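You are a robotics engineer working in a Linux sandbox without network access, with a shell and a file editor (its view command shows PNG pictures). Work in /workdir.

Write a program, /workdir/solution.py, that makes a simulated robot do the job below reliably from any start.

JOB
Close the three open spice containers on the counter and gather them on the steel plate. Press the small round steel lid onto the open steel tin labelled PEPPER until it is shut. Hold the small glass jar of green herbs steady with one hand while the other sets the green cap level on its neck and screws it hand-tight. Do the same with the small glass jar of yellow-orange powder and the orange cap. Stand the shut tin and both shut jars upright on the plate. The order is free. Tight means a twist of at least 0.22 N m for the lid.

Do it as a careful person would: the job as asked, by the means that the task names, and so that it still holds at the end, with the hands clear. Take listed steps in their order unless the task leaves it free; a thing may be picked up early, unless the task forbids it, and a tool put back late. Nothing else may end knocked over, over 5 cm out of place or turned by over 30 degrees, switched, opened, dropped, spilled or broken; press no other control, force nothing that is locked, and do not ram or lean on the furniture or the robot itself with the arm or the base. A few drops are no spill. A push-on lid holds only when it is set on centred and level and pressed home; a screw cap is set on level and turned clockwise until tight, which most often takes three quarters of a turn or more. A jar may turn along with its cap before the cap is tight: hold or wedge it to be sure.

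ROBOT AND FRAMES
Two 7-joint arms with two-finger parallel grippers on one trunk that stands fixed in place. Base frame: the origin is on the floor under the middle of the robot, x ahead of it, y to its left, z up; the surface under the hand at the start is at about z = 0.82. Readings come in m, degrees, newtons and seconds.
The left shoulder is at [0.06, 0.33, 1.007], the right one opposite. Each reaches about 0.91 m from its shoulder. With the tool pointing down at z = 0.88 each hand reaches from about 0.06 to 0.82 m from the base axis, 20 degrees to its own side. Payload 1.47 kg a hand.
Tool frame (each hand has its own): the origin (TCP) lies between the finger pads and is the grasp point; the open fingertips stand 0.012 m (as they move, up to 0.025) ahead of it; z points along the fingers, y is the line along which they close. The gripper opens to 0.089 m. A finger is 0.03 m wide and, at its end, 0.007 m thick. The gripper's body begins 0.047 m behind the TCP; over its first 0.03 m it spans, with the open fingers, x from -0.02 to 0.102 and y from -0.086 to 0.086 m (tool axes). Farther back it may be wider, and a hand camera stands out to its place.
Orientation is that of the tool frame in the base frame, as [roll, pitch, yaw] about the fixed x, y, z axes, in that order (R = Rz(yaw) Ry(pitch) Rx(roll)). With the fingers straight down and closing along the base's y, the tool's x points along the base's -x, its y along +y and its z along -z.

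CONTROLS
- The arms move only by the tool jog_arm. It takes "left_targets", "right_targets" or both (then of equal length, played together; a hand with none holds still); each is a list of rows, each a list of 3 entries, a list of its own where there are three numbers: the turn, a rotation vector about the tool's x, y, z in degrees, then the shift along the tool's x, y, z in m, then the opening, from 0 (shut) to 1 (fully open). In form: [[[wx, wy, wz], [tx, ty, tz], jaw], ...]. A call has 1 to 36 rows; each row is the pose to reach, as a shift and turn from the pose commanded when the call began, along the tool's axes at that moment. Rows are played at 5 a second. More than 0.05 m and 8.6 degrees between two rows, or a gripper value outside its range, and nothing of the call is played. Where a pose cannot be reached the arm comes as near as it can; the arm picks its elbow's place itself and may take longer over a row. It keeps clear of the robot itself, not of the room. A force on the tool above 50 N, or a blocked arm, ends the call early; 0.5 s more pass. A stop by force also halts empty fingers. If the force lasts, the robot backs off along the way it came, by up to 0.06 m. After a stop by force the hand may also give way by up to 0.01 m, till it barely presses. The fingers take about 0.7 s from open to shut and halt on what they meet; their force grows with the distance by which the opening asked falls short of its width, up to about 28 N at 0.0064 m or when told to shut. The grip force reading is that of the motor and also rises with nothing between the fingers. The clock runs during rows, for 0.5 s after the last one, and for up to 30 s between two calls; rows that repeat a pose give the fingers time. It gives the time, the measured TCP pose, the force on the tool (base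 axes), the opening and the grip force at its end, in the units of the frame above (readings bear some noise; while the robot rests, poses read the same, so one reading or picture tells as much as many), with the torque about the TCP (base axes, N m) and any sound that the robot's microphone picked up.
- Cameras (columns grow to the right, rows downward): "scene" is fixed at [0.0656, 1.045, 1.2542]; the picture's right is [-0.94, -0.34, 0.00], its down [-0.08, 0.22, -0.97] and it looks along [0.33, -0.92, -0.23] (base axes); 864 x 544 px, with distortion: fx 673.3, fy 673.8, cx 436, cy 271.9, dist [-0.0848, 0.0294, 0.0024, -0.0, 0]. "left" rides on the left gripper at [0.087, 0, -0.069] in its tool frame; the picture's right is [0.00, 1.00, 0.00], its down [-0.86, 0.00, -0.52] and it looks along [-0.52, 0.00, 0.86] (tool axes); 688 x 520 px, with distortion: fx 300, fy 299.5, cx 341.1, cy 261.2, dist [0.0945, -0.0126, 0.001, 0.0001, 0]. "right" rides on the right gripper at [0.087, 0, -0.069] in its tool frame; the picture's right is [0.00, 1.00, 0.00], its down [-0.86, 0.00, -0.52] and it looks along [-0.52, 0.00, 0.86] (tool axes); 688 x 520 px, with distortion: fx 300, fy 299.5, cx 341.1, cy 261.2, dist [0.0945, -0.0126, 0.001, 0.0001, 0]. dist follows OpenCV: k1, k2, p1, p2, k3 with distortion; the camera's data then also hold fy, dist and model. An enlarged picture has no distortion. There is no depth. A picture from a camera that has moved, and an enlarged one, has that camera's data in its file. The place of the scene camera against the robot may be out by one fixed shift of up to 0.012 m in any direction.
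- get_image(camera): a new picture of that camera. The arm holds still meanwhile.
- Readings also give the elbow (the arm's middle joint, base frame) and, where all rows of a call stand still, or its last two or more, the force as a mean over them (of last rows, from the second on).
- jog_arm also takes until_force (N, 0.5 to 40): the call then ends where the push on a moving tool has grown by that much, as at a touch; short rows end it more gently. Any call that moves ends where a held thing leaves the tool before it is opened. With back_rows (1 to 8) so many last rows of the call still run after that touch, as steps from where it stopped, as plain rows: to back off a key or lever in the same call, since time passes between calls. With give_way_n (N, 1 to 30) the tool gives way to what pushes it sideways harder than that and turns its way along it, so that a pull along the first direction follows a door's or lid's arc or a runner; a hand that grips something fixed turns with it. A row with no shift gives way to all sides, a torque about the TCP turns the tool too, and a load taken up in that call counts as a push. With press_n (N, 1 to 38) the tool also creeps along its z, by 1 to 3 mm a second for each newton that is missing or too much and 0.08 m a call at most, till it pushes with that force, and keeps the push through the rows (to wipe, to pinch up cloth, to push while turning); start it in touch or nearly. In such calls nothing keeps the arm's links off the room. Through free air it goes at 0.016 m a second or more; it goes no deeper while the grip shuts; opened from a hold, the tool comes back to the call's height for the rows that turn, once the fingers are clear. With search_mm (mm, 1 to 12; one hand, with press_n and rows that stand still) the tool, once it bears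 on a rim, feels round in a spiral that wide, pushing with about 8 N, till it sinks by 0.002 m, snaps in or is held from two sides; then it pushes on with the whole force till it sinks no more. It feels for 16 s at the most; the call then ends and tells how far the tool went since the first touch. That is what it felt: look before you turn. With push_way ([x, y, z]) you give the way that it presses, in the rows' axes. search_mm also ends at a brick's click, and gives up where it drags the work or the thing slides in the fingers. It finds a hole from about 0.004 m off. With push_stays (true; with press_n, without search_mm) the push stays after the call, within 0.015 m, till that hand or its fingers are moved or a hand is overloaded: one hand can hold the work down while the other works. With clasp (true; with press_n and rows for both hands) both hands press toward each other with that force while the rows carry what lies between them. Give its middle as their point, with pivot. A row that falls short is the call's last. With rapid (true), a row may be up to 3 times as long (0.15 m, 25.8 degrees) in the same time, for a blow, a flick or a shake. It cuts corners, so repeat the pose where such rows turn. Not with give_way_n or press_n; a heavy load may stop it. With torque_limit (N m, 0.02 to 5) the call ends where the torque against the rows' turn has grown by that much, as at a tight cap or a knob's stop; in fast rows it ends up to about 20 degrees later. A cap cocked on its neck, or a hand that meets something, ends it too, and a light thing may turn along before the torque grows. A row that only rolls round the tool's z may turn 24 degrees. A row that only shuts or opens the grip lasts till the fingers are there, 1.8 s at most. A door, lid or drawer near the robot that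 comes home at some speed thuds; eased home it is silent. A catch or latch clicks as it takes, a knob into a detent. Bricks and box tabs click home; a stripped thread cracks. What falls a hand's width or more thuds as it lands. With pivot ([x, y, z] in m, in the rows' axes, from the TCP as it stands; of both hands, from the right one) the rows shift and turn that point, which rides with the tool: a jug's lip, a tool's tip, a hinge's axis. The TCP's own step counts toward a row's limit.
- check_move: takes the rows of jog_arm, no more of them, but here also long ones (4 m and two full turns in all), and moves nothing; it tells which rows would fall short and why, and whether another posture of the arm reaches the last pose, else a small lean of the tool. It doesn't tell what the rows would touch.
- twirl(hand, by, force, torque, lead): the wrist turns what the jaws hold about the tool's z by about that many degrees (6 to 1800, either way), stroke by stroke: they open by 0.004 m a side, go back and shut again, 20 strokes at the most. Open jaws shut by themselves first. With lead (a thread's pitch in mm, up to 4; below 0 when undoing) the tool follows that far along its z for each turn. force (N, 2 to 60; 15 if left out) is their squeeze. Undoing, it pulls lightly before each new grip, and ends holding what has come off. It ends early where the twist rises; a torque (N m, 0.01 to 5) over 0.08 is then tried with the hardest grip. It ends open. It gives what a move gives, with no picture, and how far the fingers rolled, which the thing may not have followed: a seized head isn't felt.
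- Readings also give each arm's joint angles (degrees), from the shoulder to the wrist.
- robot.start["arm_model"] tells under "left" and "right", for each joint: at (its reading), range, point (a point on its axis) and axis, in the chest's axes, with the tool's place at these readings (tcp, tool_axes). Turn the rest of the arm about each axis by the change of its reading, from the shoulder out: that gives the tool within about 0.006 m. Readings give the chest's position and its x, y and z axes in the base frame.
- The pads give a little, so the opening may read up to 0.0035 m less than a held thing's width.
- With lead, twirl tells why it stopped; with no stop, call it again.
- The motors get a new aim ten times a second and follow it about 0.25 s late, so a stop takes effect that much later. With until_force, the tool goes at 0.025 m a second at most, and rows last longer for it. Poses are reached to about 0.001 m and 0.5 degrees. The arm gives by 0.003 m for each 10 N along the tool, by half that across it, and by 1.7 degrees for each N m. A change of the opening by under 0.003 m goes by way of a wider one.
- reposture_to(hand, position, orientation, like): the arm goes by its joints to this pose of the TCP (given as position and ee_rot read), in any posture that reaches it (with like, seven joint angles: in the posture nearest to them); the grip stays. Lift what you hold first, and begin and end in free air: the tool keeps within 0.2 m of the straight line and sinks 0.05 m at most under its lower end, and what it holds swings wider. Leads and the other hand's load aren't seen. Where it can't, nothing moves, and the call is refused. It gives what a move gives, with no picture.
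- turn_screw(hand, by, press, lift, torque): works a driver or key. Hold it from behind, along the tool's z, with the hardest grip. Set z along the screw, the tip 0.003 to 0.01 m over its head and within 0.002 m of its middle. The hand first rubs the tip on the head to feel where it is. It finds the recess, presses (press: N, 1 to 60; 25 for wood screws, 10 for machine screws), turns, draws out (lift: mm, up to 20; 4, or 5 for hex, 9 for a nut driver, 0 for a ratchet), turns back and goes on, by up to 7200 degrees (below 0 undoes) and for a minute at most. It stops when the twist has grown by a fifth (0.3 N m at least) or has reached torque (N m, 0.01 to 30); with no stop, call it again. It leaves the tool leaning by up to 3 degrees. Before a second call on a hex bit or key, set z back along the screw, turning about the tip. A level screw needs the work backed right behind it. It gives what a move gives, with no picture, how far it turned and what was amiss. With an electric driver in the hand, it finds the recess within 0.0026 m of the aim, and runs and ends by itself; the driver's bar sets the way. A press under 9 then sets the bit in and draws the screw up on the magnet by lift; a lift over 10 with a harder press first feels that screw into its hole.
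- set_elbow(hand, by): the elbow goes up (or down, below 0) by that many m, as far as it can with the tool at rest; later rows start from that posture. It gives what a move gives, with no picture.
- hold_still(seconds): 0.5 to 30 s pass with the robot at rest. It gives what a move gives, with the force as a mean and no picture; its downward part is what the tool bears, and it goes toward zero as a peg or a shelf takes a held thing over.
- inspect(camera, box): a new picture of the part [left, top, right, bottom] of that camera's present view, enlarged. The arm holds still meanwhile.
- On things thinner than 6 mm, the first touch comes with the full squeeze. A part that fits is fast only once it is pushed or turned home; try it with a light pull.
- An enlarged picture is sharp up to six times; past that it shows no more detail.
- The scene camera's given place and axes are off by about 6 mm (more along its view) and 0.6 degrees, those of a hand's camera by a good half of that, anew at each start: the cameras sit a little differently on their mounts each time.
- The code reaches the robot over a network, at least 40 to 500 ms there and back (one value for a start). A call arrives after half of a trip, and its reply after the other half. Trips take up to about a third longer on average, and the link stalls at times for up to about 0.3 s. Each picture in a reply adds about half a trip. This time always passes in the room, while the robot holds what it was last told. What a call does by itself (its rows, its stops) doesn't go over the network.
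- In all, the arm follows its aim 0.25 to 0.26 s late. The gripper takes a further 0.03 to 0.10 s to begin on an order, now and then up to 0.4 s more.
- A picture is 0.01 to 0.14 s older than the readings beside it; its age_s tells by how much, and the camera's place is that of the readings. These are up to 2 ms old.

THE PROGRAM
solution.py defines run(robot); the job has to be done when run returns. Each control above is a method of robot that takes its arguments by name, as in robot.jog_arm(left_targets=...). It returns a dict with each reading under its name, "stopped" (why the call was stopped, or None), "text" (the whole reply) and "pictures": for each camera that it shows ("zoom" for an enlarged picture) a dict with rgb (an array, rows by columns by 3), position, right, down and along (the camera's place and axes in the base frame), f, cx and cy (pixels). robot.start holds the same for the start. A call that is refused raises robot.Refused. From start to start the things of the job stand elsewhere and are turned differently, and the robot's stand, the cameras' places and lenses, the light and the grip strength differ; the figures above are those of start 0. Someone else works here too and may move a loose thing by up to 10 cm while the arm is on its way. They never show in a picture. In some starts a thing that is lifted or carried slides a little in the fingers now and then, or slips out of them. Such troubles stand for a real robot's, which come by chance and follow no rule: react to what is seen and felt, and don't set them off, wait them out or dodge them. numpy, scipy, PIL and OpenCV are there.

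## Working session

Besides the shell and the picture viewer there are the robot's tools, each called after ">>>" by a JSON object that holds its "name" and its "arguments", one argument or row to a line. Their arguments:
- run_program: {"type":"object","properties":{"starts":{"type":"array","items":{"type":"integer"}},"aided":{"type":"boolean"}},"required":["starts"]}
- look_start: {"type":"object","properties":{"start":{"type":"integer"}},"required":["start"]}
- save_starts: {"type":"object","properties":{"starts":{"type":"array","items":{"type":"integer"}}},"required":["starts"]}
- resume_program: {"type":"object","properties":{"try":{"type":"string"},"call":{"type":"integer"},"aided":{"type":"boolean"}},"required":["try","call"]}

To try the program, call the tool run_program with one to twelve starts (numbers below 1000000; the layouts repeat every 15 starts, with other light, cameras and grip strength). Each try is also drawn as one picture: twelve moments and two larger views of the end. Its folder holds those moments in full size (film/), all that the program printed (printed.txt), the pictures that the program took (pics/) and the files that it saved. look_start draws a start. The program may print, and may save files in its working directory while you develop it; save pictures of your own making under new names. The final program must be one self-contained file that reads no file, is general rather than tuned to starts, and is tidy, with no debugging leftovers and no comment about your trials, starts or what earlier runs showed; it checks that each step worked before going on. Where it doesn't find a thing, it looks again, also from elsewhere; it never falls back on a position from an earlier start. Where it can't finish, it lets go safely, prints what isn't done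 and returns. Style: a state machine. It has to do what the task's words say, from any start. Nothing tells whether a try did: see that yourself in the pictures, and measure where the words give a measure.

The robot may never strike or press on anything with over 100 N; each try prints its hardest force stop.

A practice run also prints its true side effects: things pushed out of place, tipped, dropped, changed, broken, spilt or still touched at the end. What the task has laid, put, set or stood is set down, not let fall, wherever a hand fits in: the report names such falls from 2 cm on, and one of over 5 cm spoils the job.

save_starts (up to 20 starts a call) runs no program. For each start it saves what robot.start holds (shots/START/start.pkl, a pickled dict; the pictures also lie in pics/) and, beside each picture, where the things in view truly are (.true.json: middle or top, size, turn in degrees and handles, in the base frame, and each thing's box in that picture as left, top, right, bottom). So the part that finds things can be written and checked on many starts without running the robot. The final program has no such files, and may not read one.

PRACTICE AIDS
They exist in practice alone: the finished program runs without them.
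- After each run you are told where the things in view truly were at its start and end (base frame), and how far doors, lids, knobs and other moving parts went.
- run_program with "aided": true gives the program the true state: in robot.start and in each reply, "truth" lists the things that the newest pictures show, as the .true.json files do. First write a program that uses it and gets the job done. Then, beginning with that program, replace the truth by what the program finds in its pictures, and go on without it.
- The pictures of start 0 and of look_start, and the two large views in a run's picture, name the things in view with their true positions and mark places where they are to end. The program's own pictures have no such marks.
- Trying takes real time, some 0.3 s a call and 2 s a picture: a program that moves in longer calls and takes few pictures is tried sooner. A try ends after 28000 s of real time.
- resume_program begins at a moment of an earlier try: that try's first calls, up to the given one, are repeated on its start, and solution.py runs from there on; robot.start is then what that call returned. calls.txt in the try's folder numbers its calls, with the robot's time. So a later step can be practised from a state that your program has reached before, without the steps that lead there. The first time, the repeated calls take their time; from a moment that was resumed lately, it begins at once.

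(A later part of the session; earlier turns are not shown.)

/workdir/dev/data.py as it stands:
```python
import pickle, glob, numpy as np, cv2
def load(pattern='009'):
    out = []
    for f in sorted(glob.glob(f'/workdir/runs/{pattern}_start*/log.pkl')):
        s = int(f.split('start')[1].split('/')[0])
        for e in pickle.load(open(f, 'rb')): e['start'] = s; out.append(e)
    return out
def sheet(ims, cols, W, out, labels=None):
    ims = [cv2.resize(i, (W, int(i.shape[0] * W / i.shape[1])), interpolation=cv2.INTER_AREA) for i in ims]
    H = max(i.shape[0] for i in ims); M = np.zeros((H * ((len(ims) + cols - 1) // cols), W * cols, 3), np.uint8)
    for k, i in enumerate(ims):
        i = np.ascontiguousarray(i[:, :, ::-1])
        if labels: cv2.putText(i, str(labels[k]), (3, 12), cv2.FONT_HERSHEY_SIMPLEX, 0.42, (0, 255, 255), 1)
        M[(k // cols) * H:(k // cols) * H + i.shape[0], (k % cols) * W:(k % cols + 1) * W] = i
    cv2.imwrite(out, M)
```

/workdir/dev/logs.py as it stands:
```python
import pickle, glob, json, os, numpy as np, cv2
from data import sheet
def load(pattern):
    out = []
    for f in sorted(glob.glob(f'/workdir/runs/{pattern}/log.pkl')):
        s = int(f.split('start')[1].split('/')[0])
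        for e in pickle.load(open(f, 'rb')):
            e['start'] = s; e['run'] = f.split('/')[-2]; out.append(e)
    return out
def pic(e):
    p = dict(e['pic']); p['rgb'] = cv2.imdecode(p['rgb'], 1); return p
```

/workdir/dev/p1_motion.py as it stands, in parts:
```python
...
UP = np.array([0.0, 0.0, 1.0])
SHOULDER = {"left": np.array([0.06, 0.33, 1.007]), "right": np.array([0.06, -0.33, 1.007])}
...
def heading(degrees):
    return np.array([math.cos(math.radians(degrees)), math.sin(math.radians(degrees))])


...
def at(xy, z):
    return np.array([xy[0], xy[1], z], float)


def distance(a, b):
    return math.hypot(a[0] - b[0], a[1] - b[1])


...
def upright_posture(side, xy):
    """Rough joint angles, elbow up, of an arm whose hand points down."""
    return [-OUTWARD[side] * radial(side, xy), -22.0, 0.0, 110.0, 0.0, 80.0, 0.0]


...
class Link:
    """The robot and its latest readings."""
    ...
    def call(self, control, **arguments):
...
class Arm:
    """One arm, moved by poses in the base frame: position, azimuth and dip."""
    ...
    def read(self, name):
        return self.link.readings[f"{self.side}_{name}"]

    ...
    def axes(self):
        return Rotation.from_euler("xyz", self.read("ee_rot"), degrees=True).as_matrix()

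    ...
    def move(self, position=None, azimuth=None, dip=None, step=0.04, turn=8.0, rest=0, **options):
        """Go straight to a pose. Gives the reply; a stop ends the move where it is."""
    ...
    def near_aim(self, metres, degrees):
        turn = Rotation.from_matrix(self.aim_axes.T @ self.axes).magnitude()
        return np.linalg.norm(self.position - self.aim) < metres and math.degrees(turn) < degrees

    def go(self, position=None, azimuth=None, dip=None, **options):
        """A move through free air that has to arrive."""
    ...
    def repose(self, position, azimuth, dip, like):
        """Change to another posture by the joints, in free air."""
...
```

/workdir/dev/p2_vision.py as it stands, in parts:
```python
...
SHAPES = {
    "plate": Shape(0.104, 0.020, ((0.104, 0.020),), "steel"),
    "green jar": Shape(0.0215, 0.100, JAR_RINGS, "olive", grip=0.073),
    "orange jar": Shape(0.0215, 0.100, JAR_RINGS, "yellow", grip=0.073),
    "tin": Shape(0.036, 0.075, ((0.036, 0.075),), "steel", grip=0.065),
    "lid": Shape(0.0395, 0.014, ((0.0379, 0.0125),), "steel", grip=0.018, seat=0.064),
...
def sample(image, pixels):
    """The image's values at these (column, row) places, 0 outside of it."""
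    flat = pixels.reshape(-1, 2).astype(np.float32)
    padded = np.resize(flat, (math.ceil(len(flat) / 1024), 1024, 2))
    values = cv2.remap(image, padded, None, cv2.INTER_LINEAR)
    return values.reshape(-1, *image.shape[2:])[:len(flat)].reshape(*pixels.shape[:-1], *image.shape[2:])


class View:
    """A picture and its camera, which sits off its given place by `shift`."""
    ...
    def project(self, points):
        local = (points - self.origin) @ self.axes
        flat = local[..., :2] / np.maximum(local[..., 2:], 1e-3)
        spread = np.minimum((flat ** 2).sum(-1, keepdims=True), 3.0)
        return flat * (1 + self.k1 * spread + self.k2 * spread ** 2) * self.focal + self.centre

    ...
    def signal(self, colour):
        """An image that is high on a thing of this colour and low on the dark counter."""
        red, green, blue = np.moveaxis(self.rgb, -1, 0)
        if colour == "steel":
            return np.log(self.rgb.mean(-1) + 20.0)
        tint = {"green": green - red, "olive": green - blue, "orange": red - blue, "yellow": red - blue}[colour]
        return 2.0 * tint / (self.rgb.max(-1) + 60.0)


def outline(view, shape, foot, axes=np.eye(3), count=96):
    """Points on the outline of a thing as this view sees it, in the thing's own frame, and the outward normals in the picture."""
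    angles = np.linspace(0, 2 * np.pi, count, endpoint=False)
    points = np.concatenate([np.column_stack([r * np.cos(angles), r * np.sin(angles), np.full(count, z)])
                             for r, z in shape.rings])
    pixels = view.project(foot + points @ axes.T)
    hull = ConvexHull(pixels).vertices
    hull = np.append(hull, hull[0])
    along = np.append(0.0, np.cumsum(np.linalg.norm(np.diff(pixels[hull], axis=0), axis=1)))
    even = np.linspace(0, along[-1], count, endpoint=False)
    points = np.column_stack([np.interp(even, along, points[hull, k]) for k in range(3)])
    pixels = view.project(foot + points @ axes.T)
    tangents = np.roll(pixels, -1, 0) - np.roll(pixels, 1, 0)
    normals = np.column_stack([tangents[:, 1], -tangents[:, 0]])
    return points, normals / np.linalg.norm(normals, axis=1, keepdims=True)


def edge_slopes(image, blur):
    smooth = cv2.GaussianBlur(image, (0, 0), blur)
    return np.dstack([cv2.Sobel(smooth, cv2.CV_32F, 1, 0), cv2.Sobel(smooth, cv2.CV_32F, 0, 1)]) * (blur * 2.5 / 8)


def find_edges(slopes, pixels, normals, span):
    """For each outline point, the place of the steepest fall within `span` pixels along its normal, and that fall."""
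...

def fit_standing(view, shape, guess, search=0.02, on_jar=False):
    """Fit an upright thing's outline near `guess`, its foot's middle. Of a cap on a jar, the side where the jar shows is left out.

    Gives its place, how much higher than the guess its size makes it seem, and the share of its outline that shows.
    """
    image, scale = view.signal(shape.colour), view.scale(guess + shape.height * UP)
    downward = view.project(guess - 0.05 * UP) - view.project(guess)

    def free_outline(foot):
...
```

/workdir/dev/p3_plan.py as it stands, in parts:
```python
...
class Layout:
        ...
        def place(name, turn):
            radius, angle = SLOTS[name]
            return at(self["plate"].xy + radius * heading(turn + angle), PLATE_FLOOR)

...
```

>>> {"name": "run_program", "arguments": {
  "starts": [4,8],
  "aided": true
}}

```text
start 4: the program ran to its end; ended at 107 s after 99 calls; force stops 0; side effects: none; picture: runs/016_start4/film.png
truly, at the start (base frame, m): pepper tin middle [0.585, 0.344, 0.857], turned -148.0 degrees; steel dinner plate middle [0.64, 0.14, 0.83], turned -90.0 degrees; spice jar middle [0.434, 0.013, 0.87], turned -50.0 degrees; spice jar middle [0.4, -0.345, 0.87], turned -115.0 degrees; pepper tin lid middle [0.45, 0.32, 0.827], turned -90.0 degrees; lid middle [0.5, 0.08, 0.829], turned -90.0 degrees; lid middle [0.53, -0.12, 0.829], turned -90.0 degrees; right burner knob middle [0.766, 0.159, 0.873], turned to 0.0 degrees (shut 0.0, open 180.0)
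truly, at the end (base frame, m): pepper tin middle [0.585, 0.345, 0.857], turned -148.0 degrees; steel dinner plate middle [0.64, 0.14, 0.83], turned -90.0 degrees; spice jar middle [0.434, 0.013, 0.87], turned -50.0 degrees; spice jar middle [0.4, -0.345, 0.87], turned -115.0 degrees; pepper tin lid middle [0.45, 0.321, 0.827], turned -89.0 degrees; lid middle [0.5, 0.08, 0.829], turned -90.0 degrees; left burner knob middle [0.766, 0.47, 0.873], turned to 0.0 degrees (shut 0.0, open 180.0); lid middle [0.53, -0.12, 0.829], turned -90.0 degrees; right burner knob middle [0.766, 0.159, 0.873], turned to 0.0 degrees (shut 0.0, open 180.0); lighter button middle [0.817, 0.318, 0.916], slid to -0.0 (shut 0.0, open 0.014); right pot cupboard door middle [0.364, 0.459, 0.47], turned to 0.0 degrees (shut 0.0, open 108.0); left store cupboard door middle [0.364, 0.144, 0.47], turned to 0.0 degrees (shut 0.0, open 108.0); gas lighter middle [0.905, 0.311, 0.915], turned -94.0 degrees
truly, parts that move: right burner knob turns from 0 (shut) to 180 (open) degrees: 0 at the start, 0 to 0 on the way, 0 at the end; lighter button slides from 0 (shut) to 14 (open) mm: -0 at the start, -0 to -0 on the way, -0 at the end; left burner knob turns from 0 (shut) to 180 (open) degrees: 0 at the start, 0 to 0 on the way, 0 at the end; right pot cupboard door turns from 0 (shut) to 108 (open) degrees: 0 at the start, 0 to 0 on the way, 0 at the end; left store cupboard door turns from 0 (shut) to 108 (open) degrees: 0 at the start, 0 to 0 on the way, 0 at the end
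pepper tin 2 meas az 2.2 w 0.0718 0.0718 yaw -148.0 rel 0.0 [0.585, 0.345, 0.857] t 13.0
pepper tin -3 meas az -3.1 w 0.0717 0.0717 yaw -148.0 rel 25.0 [0.585, 0.344, 0.858] t 18.0
pepper tin -8 meas az -7.9 w 0.0708 0.0708 yaw -148.0 rel 20.0 [0.585, 0.345, 0.857] t 23.2
pepper tin -13 meas az -12.9 w 0.0696 0.0696 yaw -148.0 rel 15.0 [0.585, 0.345, 0.857] t 28.1
pepper tin -18 meas az -18.0 w 0.0708 0.0708 yaw -148.0 rel 10.0 [0.585, 0.345, 0.857] t 33.3
pepper tin -23 meas az -22.8 w 0.0714 0.0714 yaw -148.0 rel 5.0 [0.585, 0.345, 0.857] t 38.5
pepper tin -28 meas az -28.0 w 0.072 0.072 yaw -148.0 rel 0.0 [0.585, 0.345, 0.858] t 43.7
pepper tin -33 meas az -33.1 w 0.0713 0.0713 yaw -148.0 rel 25.0 [0.585, 0.345, 0.857] t 48.9
pepper tin -38 meas az -37.9 w 0.0709 0.0709 yaw -148.0 rel 20.0 [0.585, 0.345, 0.857] t 54.2
pepper tin lid -1 meas az -1.1 w 0.0788 0.0788 yaw -90.0 rel 29.0 [0.45, 0.321, 0.827] t 64.9
pepper tin lid -6 meas az -5.9 w 0.0783 0.0783 yaw -90.0 rel 24.0 [0.45, 0.321, 0.827] t 69.8
pepper tin lid -11 meas az -10.9 w 0.0772 0.0772 yaw -89.0 rel 18.0 [0.45, 0.321, 0.827] t 75.0
pepper tin lid -16 meas az -16.0 w 0.0769 0.0769 yaw -89.0 rel 13.0 [0.45, 0.321, 0.827] t 80.0
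pepper tin lid -21 meas az -21.0 w 0.0779 0.0779 yaw -90.0 rel 9.0 [0.45, 0.321, 0.827] t 85.1
pepper tin lid -26 meas az -25.9 w 0.079 0.079 yaw -90.0 rel 4.0 [0.45, 0.321, 0.827] t 90.0
pepper tin lid -31 meas az -31.0 w 0.079 0.079 yaw -90.0 rel 29.0 [0.45, 0.321, 0.827] t 95.2
pepper tin lid -36 meas az -35.8 w 0.0783 0.0783 yaw -90.0 rel 24.0 [0.45, 0.321, 0.827] t 100.2
pepper tin lid -41 meas az -40.9 w 0.0774 0.0774 yaw -90.0 rel 19.0 [0.45, 0.321, 0.827] t 105.2

start 8: the program ran to its end; ended at 122 s after 103 calls; force stops 0; side effects: none; picture: runs/016_start8/film.png
truly, at the start (base frame, m): pepper tin middle [0.467, 0.142, 0.857], turned 43.0 degrees; steel dinner plate middle [0.64, 0.09, 0.83], turned -90.0 degrees; spice jar middle [0.363, 0.104, 0.87], turned -64.0 degrees; spice jar middle [0.592, -0.327, 0.87], turned 106.0 degrees; pepper tin lid middle [0.45, 0.27, 0.827], turned -90.0 degrees; lid middle [0.5, 0.03, 0.829], turned -90.0 degrees; lid middle [0.53, -0.17, 0.829], turned -90.0 degrees
truly, at the end (base frame, m): pepper tin middle [0.467, 0.142, 0.857], turned 44.0 degrees; steel dinner plate middle [0.64, 0.09, 0.83], turned -90.0 degrees; spice jar middle [0.363, 0.104, 0.87], turned -64.0 degrees; spice jar middle [0.592, -0.327, 0.87], turned 106.0 degrees; pepper tin lid middle [0.45, 0.27, 0.827], turned -89.0 degrees; lid middle [0.5, 0.03, 0.829], turned -90.0 degrees; left burner knob middle [0.766, 0.42, 0.873], turned to 0.0 degrees (shut 0.0, open 180.0); right burner knob middle [0.766, 0.109, 0.873], turned to 0.0 degrees (shut 0.0, open 180.0); lid middle [0.53, -0.17, 0.829], turned -90.0 degrees; lighter button middle [0.817, 0.268, 0.916], slid to -0.0 (shut 0.0, open 0.014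); right pot cupboard door middle [0.364, 0.409, 0.47], turned to 0.0 degrees (shut 0.0, open 108.0); left store cupboard door middle [0.364, 0.094, 0.47], turned to 0.0 degrees (shut 0.0, open 108.0); gas lighter middle [0.905, 0.261, 0.915], turned -94.0 degrees
truly, parts that move: right burner knob turns from 0 (shut) to 180 (open) degrees: 0 at the start, 0 to 0 on the way, 0 at the end; lighter button slides from 0 (shut) to 14 (open) mm: -0 at the start, -0 to -0 on the way, -0 at the end; left burner knob turns from 0 (shut) to 180 (open) degrees: 0 at the start, 0 to 0 on the way, 0 at the end; left store cupboard door turns from 0 (shut) to 108 (open) degrees: 0 at the start, 0 to 0 on the way, 0 at the end; right pot cupboard door turns from 0 (shut) to 108 (open) degrees: 0 at the start, 0 to 0 on the way, 0 at the end
pepper tin -25 meas az -25.0 w 0.0712 0.0712 yaw 43.0 rel 22.0 [0.467, 0.142, 0.858] t 12.8
pepper tin -30 meas az -29.9 w 0.0699 0.0699 yaw 43.0 rel 17.0 [0.467, 0.142, 0.857] t 19.1
pepper tin -35 meas az -35.2 w 0.0704 0.0704 yaw 43.0 rel 12.0 [0.467, 0.142, 0.858] t 25.0
pepper tin -40 meas az -40.1 w 0.0715 0.0715 yaw 43.0 rel 7.0 [0.467, 0.142, 0.857] t 30.8
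pepper tin -45 meas az -45.0 w 0.0718 0.0718 yaw 43.0 rel 2.0 [0.467, 0.142, 0.858] t 36.5
pepper tin -50 meas az -50.1 w 0.0714 0.0714 yaw 44.0 rel 26.0 [0.467, 0.142, 0.858] t 42.3
pepper tin -55 meas az -55.1 w 0.0712 0.0712 yaw 44.0 rel 21.0 [0.468, 0.142, 0.857] t 50.3
pepper tin -60 meas az -59.9 w 0.0699 0.0699 yaw 44.0 rel 16.0 [0.467, 0.142, 0.858] t 56.5
pepper tin -65 meas az -65.2 w 0.0707 0.0707 yaw 44.0 rel 11.0 [0.467, 0.142, 0.857] t 62.0
pepper tin lid -9 meas az -9.0 w 0.078 0.078 yaw -90.0 rel 21.0 [0.45, 0.271, 0.827] t 76.2
pepper tin lid -14 meas az -13.9 w 0.0766 0.0766 yaw -89.0 rel 15.0 [0.45, 0.27, 0.827] t 81.7
pepper tin lid -19 meas az -19.1 w 0.0773 0.0773 yaw -89.0 rel 10.0 [0.45, 0.269, 0.827] t 87.2
pepper tin lid -24 meas az -24.1 w 0.0789 0.0789 yaw -89.0 rel 5.0 [0.45, 0.27, 0.827] t 92.7
pepper tin lid -29 meas az -29.1 w 0.0788 0.0788 yaw -89.0 rel 0.0 [0.45, 0.27, 0.827] t 98.2
pepper tin lid -34 meas az -34.1 w 0.0789 0.0789 yaw -89.0 rel 25.0 [0.449, 0.269, 0.827] t 103.7
pepper tin lid -39 meas az -39.2 w 0.0775 0.0775 yaw -89.0 rel 20.0 [0.449, 0.269, 0.827] t 109.6
pepper tin lid -44 meas az -43.9 w 0.0765 0.0765 yaw -89.0 rel 15.0 [0.45, 0.27, 0.827] t 115.2
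pepper tin lid -49 meas az -49.0 w 0.0778 0.0778 yaw -89.0 rel 10.0 [0.45, 0.27, 0.827] t 120.7
```

```bash
cd /workdir/dev
cat > v1.py <<'E'
from logs import *
L = [e for e in load('015_start*') if e['tag']=='locate lid / lid']
inv = [e for e in L if e['start']==2 and e['n']>50]
up = [e for e in L if e not in inv] if 0 else [e for e in L if not (e['start']==2 and e['n']>50)]
S = inv[:8] + up[::3][:12]
print(len(inv), len(up))
sheet([pic(e)['rgb'] for e in S], 5, 260, '/tmp/a.png', [f"{e['start']} {e['n']}" for e in S])
E
python v1.py; for s in 0 11; do sed 's/\[-\?[0-9]* -\?[0-9.]* -\?[0-9]*\] //g' ../runs/015_start$s/trace.txt | grep -B5 -A16 'falls short' | cut -c1-330 | grep -v identify; done
```

```text
14 64
   locate call 302 l plate/plate az -25 dip 68 xy [0.6904 0.0416] moved 3.6 rise 1.1 shown 0.92 ERR [-1.6  0.6] z 0.83 tilt 0
   locate call 307 r orange jar/orange cap az 6 dip 90 xy [ 0.4419 -0.2887] moved 1.0 rise -3.5 shown 0.87 ERR [-0.1  0.3] z 0.87 tilt 0
   load call 313 orange jar w 0.0422 slid [ 0.3  0.2 -0.3] tilt 0
   load call 316 orange jar w 0.0422 slid [ 0.4 -0.2  0.4] tilt 0
     call 319 jog_arm right [0.6532, 0.0108, 0.8972] F [0.2, -0.2, 1.2] w 0.0422 stopped in row 11 (right hand): the force on the tool changed by as much as was asked; the commanded pose now lies on the row's line, as far along as the tool g []
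  TROUBLE the right hand falls short of its goal call 326 {'left': ([0.3603, 0.4999, 1.1499], [-26.2, -23.5, -2.5, 109.7, -0.8, 93.6, -13.3]), 'right': ([0.6502, 0.0094, 0.995], [26.4, 58.7, 16.0, 23.4, -13.6, 98.6, -6.9])}
RECOVER call 326 t 465.1 orange jar
SURVEY call 332 t 471.8 orange jar
CALIBRATE call 338 t 476.2 orange jar
CHOOSE call 338 t 476.2 orange jar
REVIEW call 338 t 476.2 orange jar
   locate call 342 l plate/plate az -25 dip 68 xy [0.6907 0.0411] moved 3.6 rise 1.7 shown 0.92 ERR [-1.3  0.1] z 0.83 tilt 0
END t 485.4 calls 344 troubles 1 {'left': array([0.00145624, 0.00015495, 0.00330212]), 'right': array([ 0.00027964,  0.00209842, -0.00011934])}
   locate call 313 l plate/plate az -25 dip 68 xy [0.6899 0.0406] moved 0.6 rise 1.9 shown 0.92 ERR [-0.1  0.6] z 0.83 tilt 0
   locate call 318 r orange jar/orange cap az 31 dip 90 xy [ 0.5225 -0.3199] moved 1.0 rise -0.9 shown 1.00 ERR [0.5 0.1] z 0.87 tilt 0
   load call 326 orange jar w 0.0429 slid [ 0.5 -0.   0.2] tilt 0
   load call 331 orange jar w 0.0429 slid [-0.9  0.6  0.3] tilt 0
     call 334 jog_arm right [0.6531, 0.0097, 0.8964] F [0.8, -0.3, 0.1] w 0.0429 stopped in row 12 (right hand): the force on the tool changed by as much as was asked; the commanded pose now lies on the row's line, as far along as the tool g []
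  TROUBLE the right hand falls short of its goal call 341 {'left': ([0.3601, 0.5, 1.1501], [-24.8, -23.2, -3.4, 109.3, -1.3, 94.0, -13.0]), 'right': ([0.6501, 0.0081, 0.9977], [27.8, 57.7, 8.2, 24.4, -6.7, 98.0, -8.2])}
RECOVER call 341 t 536.6 orange jar
SURVEY call 347 t 544.2 orange jar
CALIBRATE call 353 t 548.9 orange jar
CHOOSE call 353 t 548.9 orange jar
REVIEW call 353 t 548.9 orange jar
   locate call 357 l plate/plate az -25 dip 68 xy [0.6905 0.0409] moved 1.2 rise 1.9 shown 0.93 ERR [0.5 0.9] z 0.83 tilt 0
END t 559.1 calls 359 troubles 1 {'left': array([-0.00302077,  0.00298778,  0.00559   ]), 'right': array([ 0.00458301, -0.0008412 ,  0.0013984 ])}
```

View /tmp/a.png

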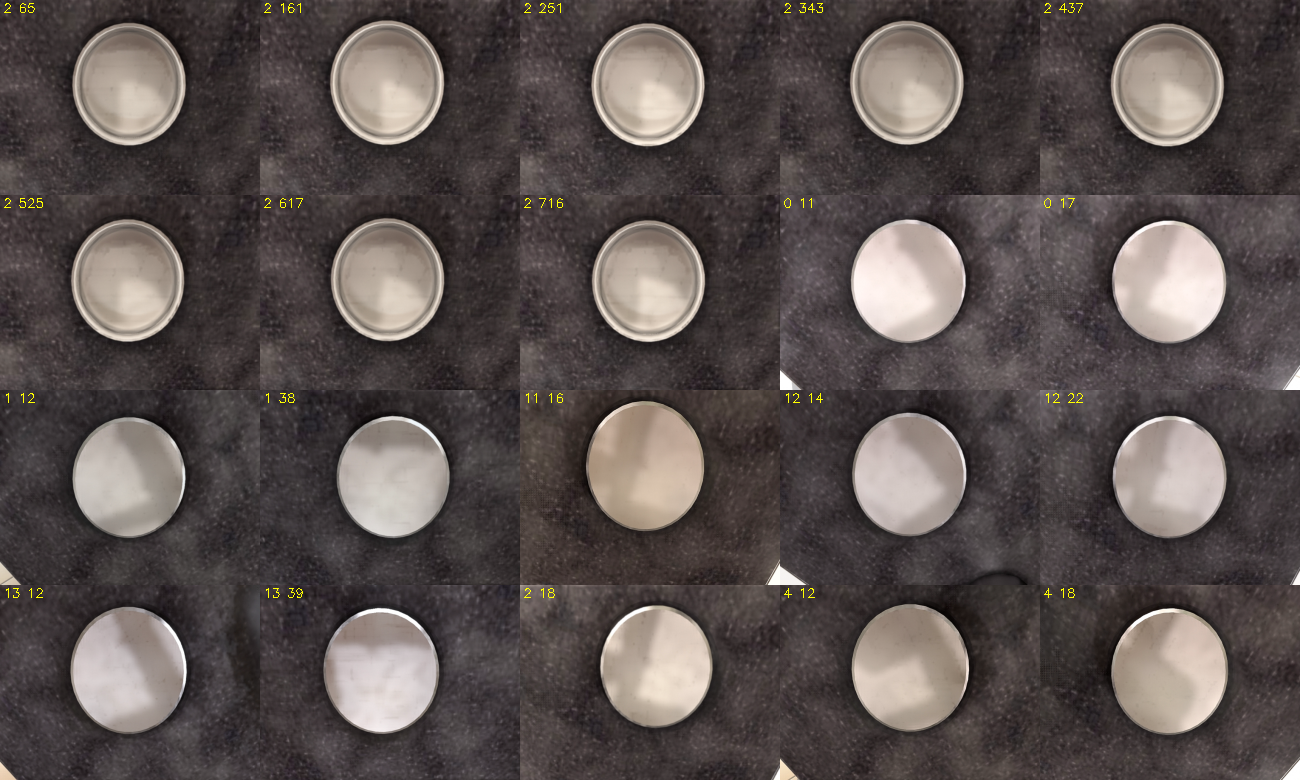

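```bash
cd /workdir/dev; cat > x3.py <<'E'

def run(robot):
    link = Link(robot)
    for side, az in (("left", -10.0), ("right", 35.0)):
        a = Arm(link, side)
        if side == "left":
            b = Arm(link, "right"); b.repose(np.array([0.36, -0.5, 1.15]), -15, 90, upright_posture("right", (0.36, -0.5)))
        else:
            b = Arm(link, "left"); b.repose(np.array([0.36, 0.5, 1.15]), 15, 90, upright_posture("left", (0.36, 0.5)))
        for r in ((0.40, 0.46, 0.52, 0.57) if side == "left" else (0.43, 0.55)):
            xy = SHOULDER[side][:2] + r * heading(az)
            a.repose(at(xy, 1.05), az, 90, upright_posture(side, xy))
            a.go(at(xy, 0.975))
            for dip in (120, 30, 120, 90):
                t0 = link.readings["time_s"]
                rep = a.move(dip=dip, rest=1)
                print(side, r, dip, rep["stopped"], a.near_aim(0.0025, 1.0), a.read("position"), a.read("joint angles"), round(rep["time_s"] - t0, 1))
                if dip != 90:
                    rows = [[[0, 0, 0], (a.aim_axes.T @ (-0.13 * UP)).tolist(), 1.0]]
                    print("    ", link.call("check_move", **{side + "_targets": rows})["text"][:110].replace("\n", " "))
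E
cat p1_motion.py x3.py > ../solution.py
```

```text
(no output)
```

>>> {"name": "run_program", "arguments": {
  "starts": [0],
  "aided": true
}}

```text
start 0: the program ran to its end; ended at 83 s after 58 calls; force stops 0; side effects: none; picture: runs/017_start0/film.png
truly, at the start (base frame, m): pepper tin middle [0.429, 0.116, 0.857], turned 174.0 degrees; steel dinner plate middle [0.692, 0.041, 0.83], turned -3.0 degrees; spice jar middle [0.434, -0.005, 0.87], turned 179.0 degrees; spice jar middle [0.443, -0.289, 0.87], turned -103.0 degrees; pepper tin lid middle [0.5, 0.27, 0.827], turned -90.0 degrees; lid middle [0.58, -0.17, 0.829], turned -90.0 degrees; lid middle [0.55, 0.03, 0.829], turned -90.0 degrees
truly, at the end (base frame, m): pepper tin middle [0.429, 0.116, 0.857], turned 174.0 degrees; steel dinner plate middle [0.692, 0.041, 0.83], turned -3.0 degrees; spice jar middle [0.434, -0.005, 0.87], turned 179.0 degrees; spice jar middle [0.443, -0.289, 0.87], turned -103.0 degrees; lid middle [0.55, 0.03, 0.829], turned -90.0 degrees; lid middle [0.58, -0.17, 0.829], turned -90.0 degrees; pepper tin lid middle [0.5, 0.27, 0.827], turned -90.0 degrees; right burner knob middle [0.816, 0.109, 0.873], turned to 0.0 degrees (shut 0.0, open 180.0); milk pan middle [0.8, -0.29, 0.869], turned -110.0 degrees
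truly, parts that move: right burner knob turns from 0 (shut) to 180 (open) degrees: 0 at the start, 0 to 0 on the way, 0 at the end; left burner knob turns from 0 (shut) to 180 (open) degrees: 0 at the start, 0 to 0 on the way, 0 at the end; lighter button slides from 0 (shut) to 14 (open) mm: -0 at the start, -0 to -0 on the way, -0 at the end
, 0.9747] [9.3, 11.7, 0.8, 100.4, -0.1, 97.9, 0.3] 3.2
     every row is in reach
left 0.4 90 None True [0.4535, 0.2603, 0.9752] [9.0, -13.7, 0.9, 130.0, 0.6, 63.6, -0.4] 1.6
left 0.46 120 None True [0.5139, 0.2498, 0.9746] [22.4, 24.8, -16.1, 82.9, 4.9, 103.0, -4.1] 1.6
     every row is in reach
left 0.46 30 None True [0.5135, 0.2503, 0.9751] [-12.2, -13.3, 18.5, 166.1, -10.1, -34.4, 9.8] 3.2
     every row is in reach
left 0.46 120 None True [0.5138, 0.2494, 0.975] [31.9, 26.4, -28.5, 82.9, 8.7, 103.3, -7.3] 3.2
     every row is in reach
left 0.46 90 None True [0.5132, 0.2499, 0.9754] [38.9, -2.4, -28.3, 117.9, -1.6, 64.1, 1.3] 1.6
left 0.52 120 None True [0.5725, 0.2406, 0.9744] [10.4, 39.3, -0.8, 59.2, 0.2, 111.2, -0.4] 1.5
     every row is in reach
left 0.52 30 None True [0.5723, 0.24, 0.9747] [7.9, -1.9, 2.0, 154.7, -0.2, -32.7, -0.2] 3.2
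     every row is in reach
left 0.52 120 None True [0.5719, 0.2397, 0.9735] [11.6, 39.4, -2.6, 59.1, 1.1, 111.4, -0.9] 3.3
     every row is in reach
left 0.52 90 None True [0.5723, 0.2401, 0.9753] [12.6, 9.4, -2.7, 104.1, 0.3, 66.6, -0.2] 1.6
left 0.57 120 None False [0.6199, 0.232, 0.9742] [10.4, 56.1, -1.8, 29.7, 1.5, 120.2, -0.5] 1.3
     every row is in reach
left 0.57 30 None False [0.6196, 0.2312, 0.9744] [11.8, 8.3, -2.0, 145.9, -0.6, -38.1, 0.7] 3.3
     every row is in reach
left 0.57 120 None False [0.6203, 0.2317, 0.9737] [9.0, 56.9, 3.7, 28.3, -2.7, 120.9, 0.8] 3.3
     every row is in reach
left 0.57 90 None False [0.6202, 0.232, 0.9752] [5.8, 15.8, 4.7, 96.6, -1.5, 63.7, 0.8] 1.7
right 0.43 120 None True [0.4111, -0.0849, 0.974] [25.8, 17.7, 10.7, 92.7, -2.3, 100.0, 2.6] 1.5
     every row is in reach
right 0.43 30 None True [0.4115, -0.0846, 0.9749] [44.6, -19.8, -5.8, 172.2, 9.5, -32.9, -7.6] 3.3
     every row is in reach
right 0.43 120 None True [0.4115, -0.0856, 0.9748] [21.3, 18.0, 15.9, 92.6, -3.3, 100.1, 3.4] 3.2
     every row is in reach
right 0.43 90 None False [0.4112, -0.0859, 0.9756] [18.9, -8.4, 15.3, 124.3, 2.2, 63.9, -1.6] 1.6
right 0.55 120 None True [0.5105, -0.0141, 0.9747] [34.8, 53.9, 0.9, 34.1, -0.7, 121.9, 0.3] 1.6
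     every row is in reach
right 0.55 30 None True [0.5112, -0.0152, 0.9747] [32.1, 3.0, 2.6, 148.7, -0.6, -31.6, 0.3] 3.2
     every row is in reach
right 0.55 120 None True [0.511, -0.0151, 0.9735] [34.9, 53.9, 0.2, 34.3, -0.2, 121.8, 0.2] 3.2
     every row is in reach
right 0.55 90 None True [0.511, -0.0144, 0.974] [34.5, 15.2, 0.5, 96.5, -0.2, 68.3, 0.2] 1.7
```

```bash
cd /workdir/dev
cat > t_held.py <<'E'
from logs import *
exec(open('p1_motion.py').read() + open('p2_vision.py').read())
NAMES = {'lid': 'pepper tin lid', 'green cap': 'lid', 'orange cap': 'lid'}
L = [e for e in load('015_start*') if e['tag'].startswith('held') and 'face' in e and not (e['start']==2 and e['n']>50)]
import collections
res = collections.defaultdict(list)
for e in L:
    r = e['readings']; s = e['side']; R = Rotation.from_euler('xyz', r[s+'_ee_rot'], degrees=True).as_matrix(); p = np.array(r[s+'_position'])
    name = e['tag'][5:]; face = e['face']
    if face not in NAMES: continue
    sh = SHAPES[face]; foot = p + R @ e['load_foot'] + (sh.seat if face != name else 0) * UP
    T = [t for t in e['truth'] if t['name'] == NAMES[face]]
    if not T: continue
    t = min(T, key=lambda t: np.linalg.norm(t['centre'] - foot)); true = np.array(t['centre']) - sh.height / 2 * UP
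    if (t.get('tilt') or 0) > 3: continue
    v = View(pic(e), R @ e['mount'])
    xy, rise, shown = fit_standing(v, sh, foot, search=0.014, on_jar=(face != name and face != 'lid'))
    sight = at(xy, foot[2]) + sh.height * .7 * UP - v.origin
    got = at(xy, foot[2]) + sight * rise / sight[2]
    err = R.T @ (got - true) * 1000; slid = R.T @ (true - foot) * 1000
    res[name].append((*err, shown))
    if abs(slid).max() > 3 or abs(err).max() > 4: print(e['start'], e['n'], name, 'slid', slid.round(1), 'err', err.round(1), round(shown, 2))
for k, v in res.items():
    v = np.array(v); print(k, len(v), 'mean', v.mean(0).round(2), 'sd', v.std(0).round(2), 'minshown', v[:, 3].min().round(2))
E
python t_held.py
```

```text
11 89 tin slid [ 0.8 -0.1 -1. ] err [-4.9  0.9  1. ] 0.56
11 129 green cap slid [-1.   0.6 -3.7] err [ 1.4 -1.1  0. ] 0.53
12 228 green jar slid [-9.9 -0.6 27. ] err [ 26.    4.4 -23.7] 0.13
12 231 green jar slid [-9.5 -0.7 27.2] err [ 29.8  -7.4 -21.1] 0.25
4 386 orange cap slid [ 0.1 -0.1 -3.9] err [ 3.2 -2.5 -2.7] 0.64
5 357 orange jar slid [ 1.  -0.7  1.1] err [20.8  1.6 -1.6] 0.21
7 287 orange jar slid [-1.   0.5  5.5] err [-0.1 -0.3 -1.2] 0.95
7 290 orange jar slid [-0.6 -0.2  9.2] err [19.4 -0.3 -9.3] 0.67
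lid 31 mean [0.2  0.16 0.57 0.65] sd [0.45 0.51 0.53 0.1 ] minshown 0.45
tin 22 mean [0.29 0.2  0.14 0.69] sd [1.39 0.65 0.72 0.09] minshown 0.54
green cap 22 mean [0.44 0.06 0.21 0.65] sd [1.28 0.72 1.48 0.06] minshown 0.53
green jar 22 mean [ 0.36  0.11 -1.2   0.62] sd [8.74 1.91 6.77 0.22] minshown 0.13
orange cap 22 mean [ 1.74 -0.3  -1.21  0.75] sd [1.12 1.03 1.11 0.08] minshown 0.59
orange jar 20 mean [ 0.68  0.2  -0.55  0.81] sd [6.55 0.67 2.35 0.23] minshown 0.21
```

```bash
cd /workdir/dev; cp p2_vision.py old2_p2.py; cp p3_plan.py old2_p3.py; cp p4_job.py old2_p4.py; cp p1_motion.py old2_p1.py; cp p2b_survey.py old2_p2b.py
python - <<'E'
s = open('p2_vision.py').read()
i = s.index('def fit_standing')
s = s[:i] + '''def lattice(*spans):
    """Shifts one millimetre apart over these (least, most) spans."""
    return np.stack(np.meshgrid(*[np.arange(least, most + 1e-6, 0.001) for least, most in spans]), -1).reshape(-1, 3)


def fit_outline(view, shape, guess, shifts, axes=np.eye(3), on_jar=False):
    """Fit a thing's outline, beginning with the best of these shifts of its foot's middle from `guess`.

    Of a cap on a jar, the side where the jar shows is left out. Gives the foot's place and the share of the outline that shows.
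    """
    image, scale = view.signal(shape.colour), view.scale(guess + shape.height * axes[:, 2])
    downward = view.project(guess - 0.05 * axes[:, 2]) - view.project(guess)

    def free_outline(foot):
        points, normals = outline(view, shape, foot, axes)
        free = normals @ downward < (0.2 if on_jar else 2.0) * np.linalg.norm(downward)
        return points[free], normals[free]

    points, normals = free_outline(guess)
    coarse = edge_slopes(image, max(1.0, 0.0007 * scale))
    falls = -(sample(coarse, view.project(guess + shifts[:, None] + points)) * normals).sum(-1)
    foot = start = guess + shifts[np.clip(falls, 0.0, 0.4).mean(1).argmax()]
    fine = edge_slopes(image, max(0.8, 0.0002 * scale))
    for span in (0.003, 0.002, 0.0012):
        points, normals = free_outline(foot)
        edges, falls = find_edges(fine, view.project(foot + points), normals, max(span * scale, 2.0))
        weights = np.clip(falls / 0.3, 0.0, 1.0)

        def misfit(place):
            return ((view.project(place + points) - edges) * normals).sum(1) / scale

        foot = least_squares(lambda place: np.append(weights * misfit(place), 0.02 * (place[2] - start[2])),
                             foot, loss="cauchy", f_scale=0.0003, x_scale=0.001).x
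    return foot, np.mean((falls > 0.15) & (np.abs(misfit(foot)) < max(0.0008, 1.0 / scale)))


def fit_resting(view, shape, guess, search=0.02, axes=np.eye(3), on_jar=False):
    """Fit a thing whose height is known. Gives its foot's place, how much higher its size makes it seem, and the share that shows."""
    foot, shown = fit_outline(view, shape, guess, lattice((-search, search), (-search, search), (0.0, 0.0)), axes, on_jar)
    sight = foot + np.mean([z for _, z in shape.rings]) * axes[:, 2] - view.origin
    rise = foot[2] - guess[2]
    return (foot - sight * rise / sight[2])[:2], rise, shown
'''
s = s.replace('''    """Points on the outline of a thing as this view sees it, in the thing's own frame, and the outward normals in the picture."""''', '''    """Points on the outline of a thing as this view sees it, counted from its foot, and the outward normals in the picture."""''')
s = s.replace('''                             for r, z in shape.rings])
    pixels = view.project(foot + points @ axes.T)
''', '''                             for r, z in shape.rings]) @ axes.T
    pixels = view.project(foot + points)
''')
s = s.replace('''    pixels = view.project(foot + points @ axes.T)
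    tangents''', '''    pixels = view.project(foot + points)
    tangents''')
s = s.replace('def outline(view, shape, foot, axes=np.eye(3), count=96):', 'def outline(view, shape, foot, axes, count=96):')
open('p2_vision.py', 'w').write(s)
s = open('t_held.py').read()
i, j = s.index('    xy, rise, shown = fit_standing'), s.index('    err = ')
s = s[:i] + '''    got, shown = fit_outline(v, sh, foot, lattice((-.014, .014), (0, 0), (-.012, .032)) @ R.T, on_jar=(face != name and face != 'lid'))
''' + s[j:]
open('t_held.py', 'w').write(s)
E
python t_held.py
```

```text
11 129 green cap slid [-1.   0.6 -3.7] err [ 1.2 -1.1  0.1] 0.53
12 228 green jar slid [-9.9 -0.6 27. ] err [ 3.6 -1.1 -0.3] 0.84
12 231 green jar slid [-9.5 -0.7 27.2] err [-6.   0.2  3.5] 0.84
13 197 green jar slid [0.  0.4 0.6] err [ 0.9 -0.1 15.3] 0.36
13 200 green jar slid [0.3 0.5 0.5] err [ 0.5  0.6 16.1] 0.29
13 307 orange jar slid [ 0.4 -0.4 -0.5] err [12.7  0.1  9.8] 0.47
13 312 orange jar slid [-1.2  0.3 -0.2] err [ 6.6 -0.4 12.6] 0.33
4 347 green jar slid [ 1.1 -0.9  0.6] err [-0.6 -0.2 15. ] 0.35
4 350 green jar slid [ 0.  -0.5  0.5] err [-1.5  0.3 15.3] 0.33
4 386 orange cap slid [ 0.1 -0.1 -3.9] err [-8.8 -0.2  5.7] 0.57
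5 217 green jar slid [-0.4 -0.1  0.6] err [-4.   0.6  2.4] 0.92
5 354 orange jar slid [ 1.   0.5 -0.1] err [14.8 -0.4 10.7] 0.33
5 357 orange jar slid [ 1.  -0.7  1.1] err [11.4  0.2  9.6] 0.37
7 287 orange jar slid [-1.   0.5  5.5] err [-0.1 -0.3 -1.2] 0.94
7 290 orange jar slid [-0.6 -0.2  9.2] err [-3.1 -0.2 -0.3] 0.95
lid 31 mean [0.2  0.16 0.56 0.64] sd [0.48 0.51 0.54 0.1 ] minshown 0.46
tin 22 mean [0.54 0.21 0.07 0.7 ] sd [0.82 0.66 0.72 0.09] minshown 0.54
green cap 22 mean [0.4  0.05 0.25 0.65] sd [1.23 0.72 1.57 0.06] minshown 0.53
green jar 22 mean [-1.99  0.23  3.81  0.66] sd [1.87 0.57 5.56 0.21] minshown 0.29
orange cap 22 mean [ 0.92  0.06 -0.64  0.74] sd [2.4  0.7  1.88 0.09] minshown 0.57
orange jar 20 mean [1.16 0.08 1.92 0.8 ] sd [5.35 0.58 4.52 0.24] minshown 0.33
```

```bash
cd /workdir/dev; cat > v1.py <<'E'
from logs import *
W = [(13,197),(13,307),(4,347),(4,386),(5,354),(7,290),(5,217),(11,129),(11,89),(0,237)]
L = {(e['start'],e['n']):e for e in load('015_start*') if e['tag'].startswith('held')}
S = [L[w] for w in W if w in L]
sheet([pic(e)['rgb'] for e in S], 5, 300, '/tmp/a.png', [f"{e['start']} {e['n']}" for e in S])
E
python v1.py
```

```text
(no output)
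```

View /tmp/a.png

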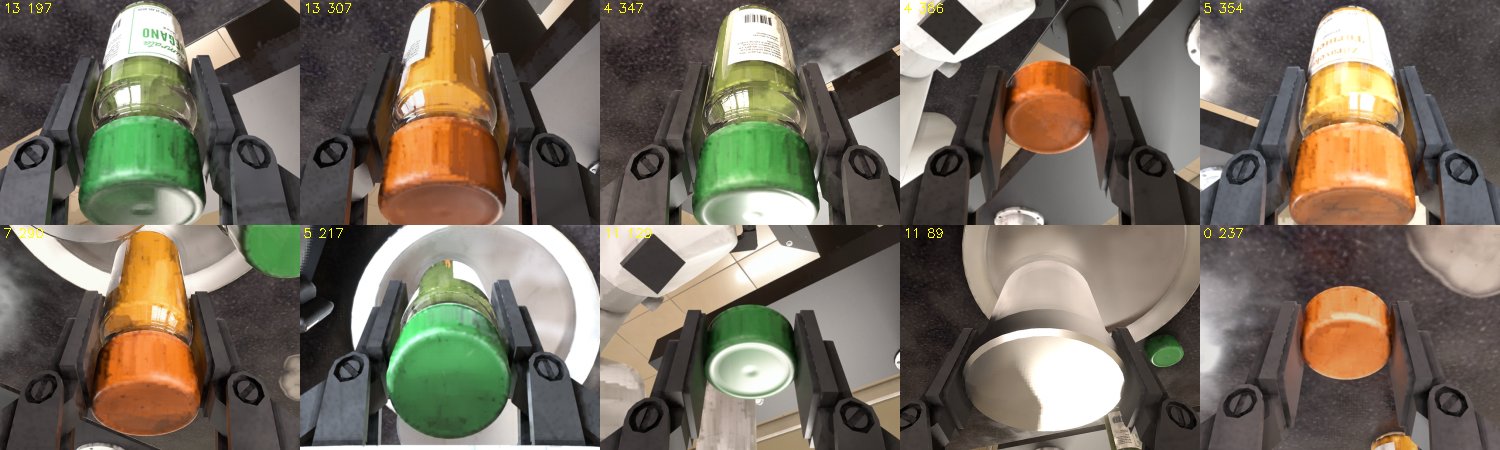

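```bash
cd /workdir/dev; sed -i "s/, on_jar=(face != name and face != 'lid'))/)/" t_held.py; python t_held.py; sed -i 's/foot = start = guess + shifts\[np.clip(falls, 0.0, 0.4).mean(1).argmax()\]/foot = start = guess + shifts[(np.clip(falls, 0.0, 0.4).mean(1) - np.linalg.norm(shifts, axis=1)).argmax()]/' p2_vision.py; python t_held.py
```

```text
0 313 orange jar slid [0.3 0.2 0.7] err [ 7.9 -0.3 -3.8] 0.62
0 316 orange jar slid [1.2 0.4 0.4] err [ 6.9 -0.5 -2.7] 0.69
11 129 green cap slid [-1.   0.6 -3.7] err [ 1.2 -1.1  0.1] 0.53
11 326 orange jar slid [ 0.5 -0.   0.2] err [ 2.4  0.7 28.4] 0.54
12 228 green jar slid [-9.9 -0.6 27. ] err [-2.1  0.   3.2] 0.94
12 231 green jar slid [-9.5 -0.7 27.2] err [-1.8  0.   1.6] 0.91
4 386 orange cap slid [ 0.1 -0.1 -3.9] err [-8.8 -0.2  5.7] 0.57
5 354 orange jar slid [ 1.   0.5 -0.1] err [15.4 -0.4 11.9] 0.65
5 357 orange jar slid [ 1.  -0.7  1.1] err [15.1  0.  10.9] 0.61
7 287 orange jar slid [-1.   0.5  5.5] err [ 3.  -0.8 -2.3] 0.67
7 290 orange jar slid [-0.6 -0.2  9.2] err [ 4.5 -0.5 -3.2] 0.6
9 395 orange jar slid [-0.4 -0.6  2.2] err [ 4.2 -0.9 -3.2] 0.74
lid 31 mean [0.2  0.16 0.56 0.64] sd [0.48 0.51 0.54 0.1 ] minshown 0.46
tin 22 mean [0.54 0.21 0.07 0.7 ] sd [0.82 0.66 0.72 0.09] minshown 0.54
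green cap 22 mean [0.4  0.05 0.25 0.65] sd [1.23 0.72 1.57 0.06] minshown 0.53
green jar 22 mean [-0.86  0.24  1.39  0.77] sd [0.84 0.47 0.96 0.11] minshown 0.61
orange cap 22 mean [ 0.92  0.06 -0.64  0.74] sd [2.4  0.7  1.88 0.09] minshown 0.57
orange jar 20 mean [ 3.29 -0.09  1.58  0.71] sd [4.61 0.64 7.39 0.12] minshown 0.5
0 313 orange jar slid [0.3 0.2 0.7] err [ 7.9 -0.3 -3.8] 0.62
0 316 orange jar slid [1.2 0.4 0.4] err [ 6.8 -0.4 -2.7] 0.67
11 129 green cap slid [-1.   0.6 -3.7] err [ 1.2 -1.1  0.1] 0.53
12 228 green jar slid [-9.9 -0.6 27. ] err [-2.1  0.   3.2] 0.94
12 231 green jar slid [-9.5 -0.7 27.2] err [-1.8  0.   1.6] 0.91
4 386 orange cap slid [ 0.1 -0.1 -3.9] err [-8.8 -0.2  5.7] 0.57
5 354 orange jar slid [ 1.   0.5 -0.1] err [15.4 -0.4 11.9] 0.65
7 287 orange jar slid [-1.   0.5  5.5] err [ 3.  -0.8 -2.3] 0.67
7 290 orange jar slid [-0.6 -0.2  9.2] err [ 4.5 -0.5 -3.2] 0.6
9 395 orange jar slid [-0.4 -0.6  2.2] err [ 4.2 -0.9 -3.2] 0.74
lid 31 mean [0.2  0.16 0.56 0.64] sd [0.48 0.51 0.54 0.1 ] minshown 0.46
tin 22 mean [0.54 0.21 0.07 0.7 ] sd [0.82 0.66 0.72 0.09] minshown 0.54
green cap 22 mean [0.4  0.05 0.25 0.65] sd [1.23 0.72 1.57 0.06] minshown 0.53
green jar 22 mean [-0.86  0.24  1.39  0.77] sd [0.84 0.47 0.96 0.11] minshown 0.61
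orange cap 22 mean [ 1.05 -0.03 -0.76  0.74] sd [2.39 0.73 1.77 0.09] minshown 0.57
orange jar 20 mean [ 2.29 -0.09 -0.26  0.71] sd [3.91 0.63 3.3  0.12] minshown 0.5
```

```bash
cd /workdir/dev; cat > t_loc.py <<'E'
from logs import *
import sys, collections
exec(open('p1_motion.py').read() + open('p2_vision.py').read())
NAMES = {'lid': 'pepper tin lid', 'green cap': 'lid', 'orange cap': 'lid'}
L = [e for e in load(sys.argv[1]) if e['tag'].startswith('locate') and 'guess' in e and e['mount'] is not None and e['tag'].endswith('cap')]
for oj in (True, False):
  res = collections.defaultdict(list)
  for e in L:
    r = e['readings']; s = e['side']; R = Rotation.from_euler('xyz', r[s+'_ee_rot'], degrees=True).as_matrix()
    name, face = e['tag'][7:].split(' / ')
    if not oj and name == face: continue
    t = min([t for t in e['truth'] if t['name'] == 'lid'], key=lambda t: np.linalg.norm(t['centre'] - e['guess']))
    xy, rise, shown = fit_resting(View(pic(e), R @ e['mount']), SHAPES[face], e['guess'], on_jar=oj and name != face)
    res[name].append((distance(xy, t['centre']) * 1000, rise * 1000, shown))
  for k, v in res.items():
    v = np.array(v); print(oj, k, len(v), 'mean', v.mean(0).round(2), 'max', v.max(0).round(2), 'min', v.min(0).round(2))
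E
python t_loc.py '015_start*'; sed -i 's/"orange": red - blue, "yellow"/"orange": 2 * red - 2.5 * green + 0.5 * blue, "yellow"/' p2_vision.py; echo; python t_loc.py '015_start*';  python t_held.py
```

```text
True green cap 11 mean [ 0.62 -2.29  1.  ] max [ 0.96 -1.59  1.  ] min [ 0.32 -3.85  0.99]
True green jar 11 mean [ 0.73 -9.37  0.98] max [ 2.31 -6.61  1.  ] min [  0.15 -20.58   0.9 ]
True orange cap 11 mean [ 0.59 -0.27  0.98] max [1.   0.29 1.  ] min [ 0.16 -0.88  0.88]
True orange jar 10 mean [ 0.86 -2.68  0.93] max [ 2.98 -0.97  1.  ] min [ 0.23 -4.33  0.79]
False green jar 11 mean [ 0.6  -3.82  0.96] max [ 1.3  -3.15  1.  ] min [ 0.1  -4.47  0.76]
False orange jar 10 mean [1.8  4.83 0.76] max [ 4.84 12.51  0.86] min [ 0.33 -0.36  0.68]

True green cap 11 mean [ 0.62 -2.29  1.  ] max [ 0.96 -1.59  1.  ] min [ 0.32 -3.85  0.99]
True green jar 11 mean [ 0.73 -9.37  0.98] max [ 2.31 -6.61  1.  ] min [  0.15 -20.58   0.9 ]
True orange cap 11 mean [0.6  2.47 0.9 ] max [1.15 3.24 1.  ] min [0.2  1.52 0.72]
True orange jar 10 mean [ 1.26 -5.7   0.71] max [2.78 3.88 1.  ] min [  0.52 -20.14   0.2 ]
False green jar 11 mean [ 0.6  -3.82  0.96] max [ 1.3  -3.15  1.  ] min [ 0.1  -4.47  0.76]
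False orange jar 10 mean [ 1.71 -6.41  0.68] max [ 4.29 -0.11  0.94] min [  0.49 -18.19   0.27]
0 313 orange jar slid [0.3 0.2 0.7] err [ 8.7 -0.4 -4. ] 0.68
0 316 orange jar slid [1.2 0.4 0.4] err [ 7.4 -0.5 -2.9] 0.67
11 129 green cap slid [-1.   0.6 -3.7] err [ 1.2 -1.1  0.1] 0.53
12 228 green jar slid [-9.9 -0.6 27. ] err [-2.1  0.   3.2] 0.94
12 231 green jar slid [-9.5 -0.7 27.2] err [-1.8  0.   1.6] 0.91
4 386 orange cap slid [ 0.1 -0.1 -3.9] err [ 2.2  0.2 -2.3] 0.66
5 354 orange jar slid [ 1.   0.5 -0.1] err [15.7 -0.4 11.6] 0.6
7 287 orange jar slid [-1.   0.5  5.5] err [ 3.3 -0.7 -2.5] 0.7
7 290 orange jar slid [-0.6 -0.2  9.2] err [ 4.5 -0.8 -3.2] 0.69
8 466 orange jar slid [0.1 0.  0.7] err [ 5.4 -0.1 -1.8] 0.68
9 395 orange jar slid [-0.4 -0.6  2.2] err [ 4.6 -0.9 -3.3] 0.7
lid 31 mean [0.2  0.16 0.56 0.64] sd [0.48 0.51 0.54 0.1 ] minshown 0.46
tin 22 mean [0.54 0.21 0.07 0.7 ] sd [0.82 0.66 0.72 0.09] minshown 0.54
green cap 22 mean [0.4  0.05 0.25 0.65] sd [1.23 0.72 1.57 0.06] minshown 0.53
green jar 22 mean [-0.86  0.24  1.39  0.77] sd [0.84 0.47 0.96 0.11] minshown 0.61
orange cap 22 mean [ 1.25  0.2  -0.9   0.74] sd [1.24 0.47 1.45 0.09] minshown 0.53
orange jar 20 mean [ 2.82 -0.16 -0.46  0.73] sd [4.   0.58 3.31 0.12] minshown 0.55
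```

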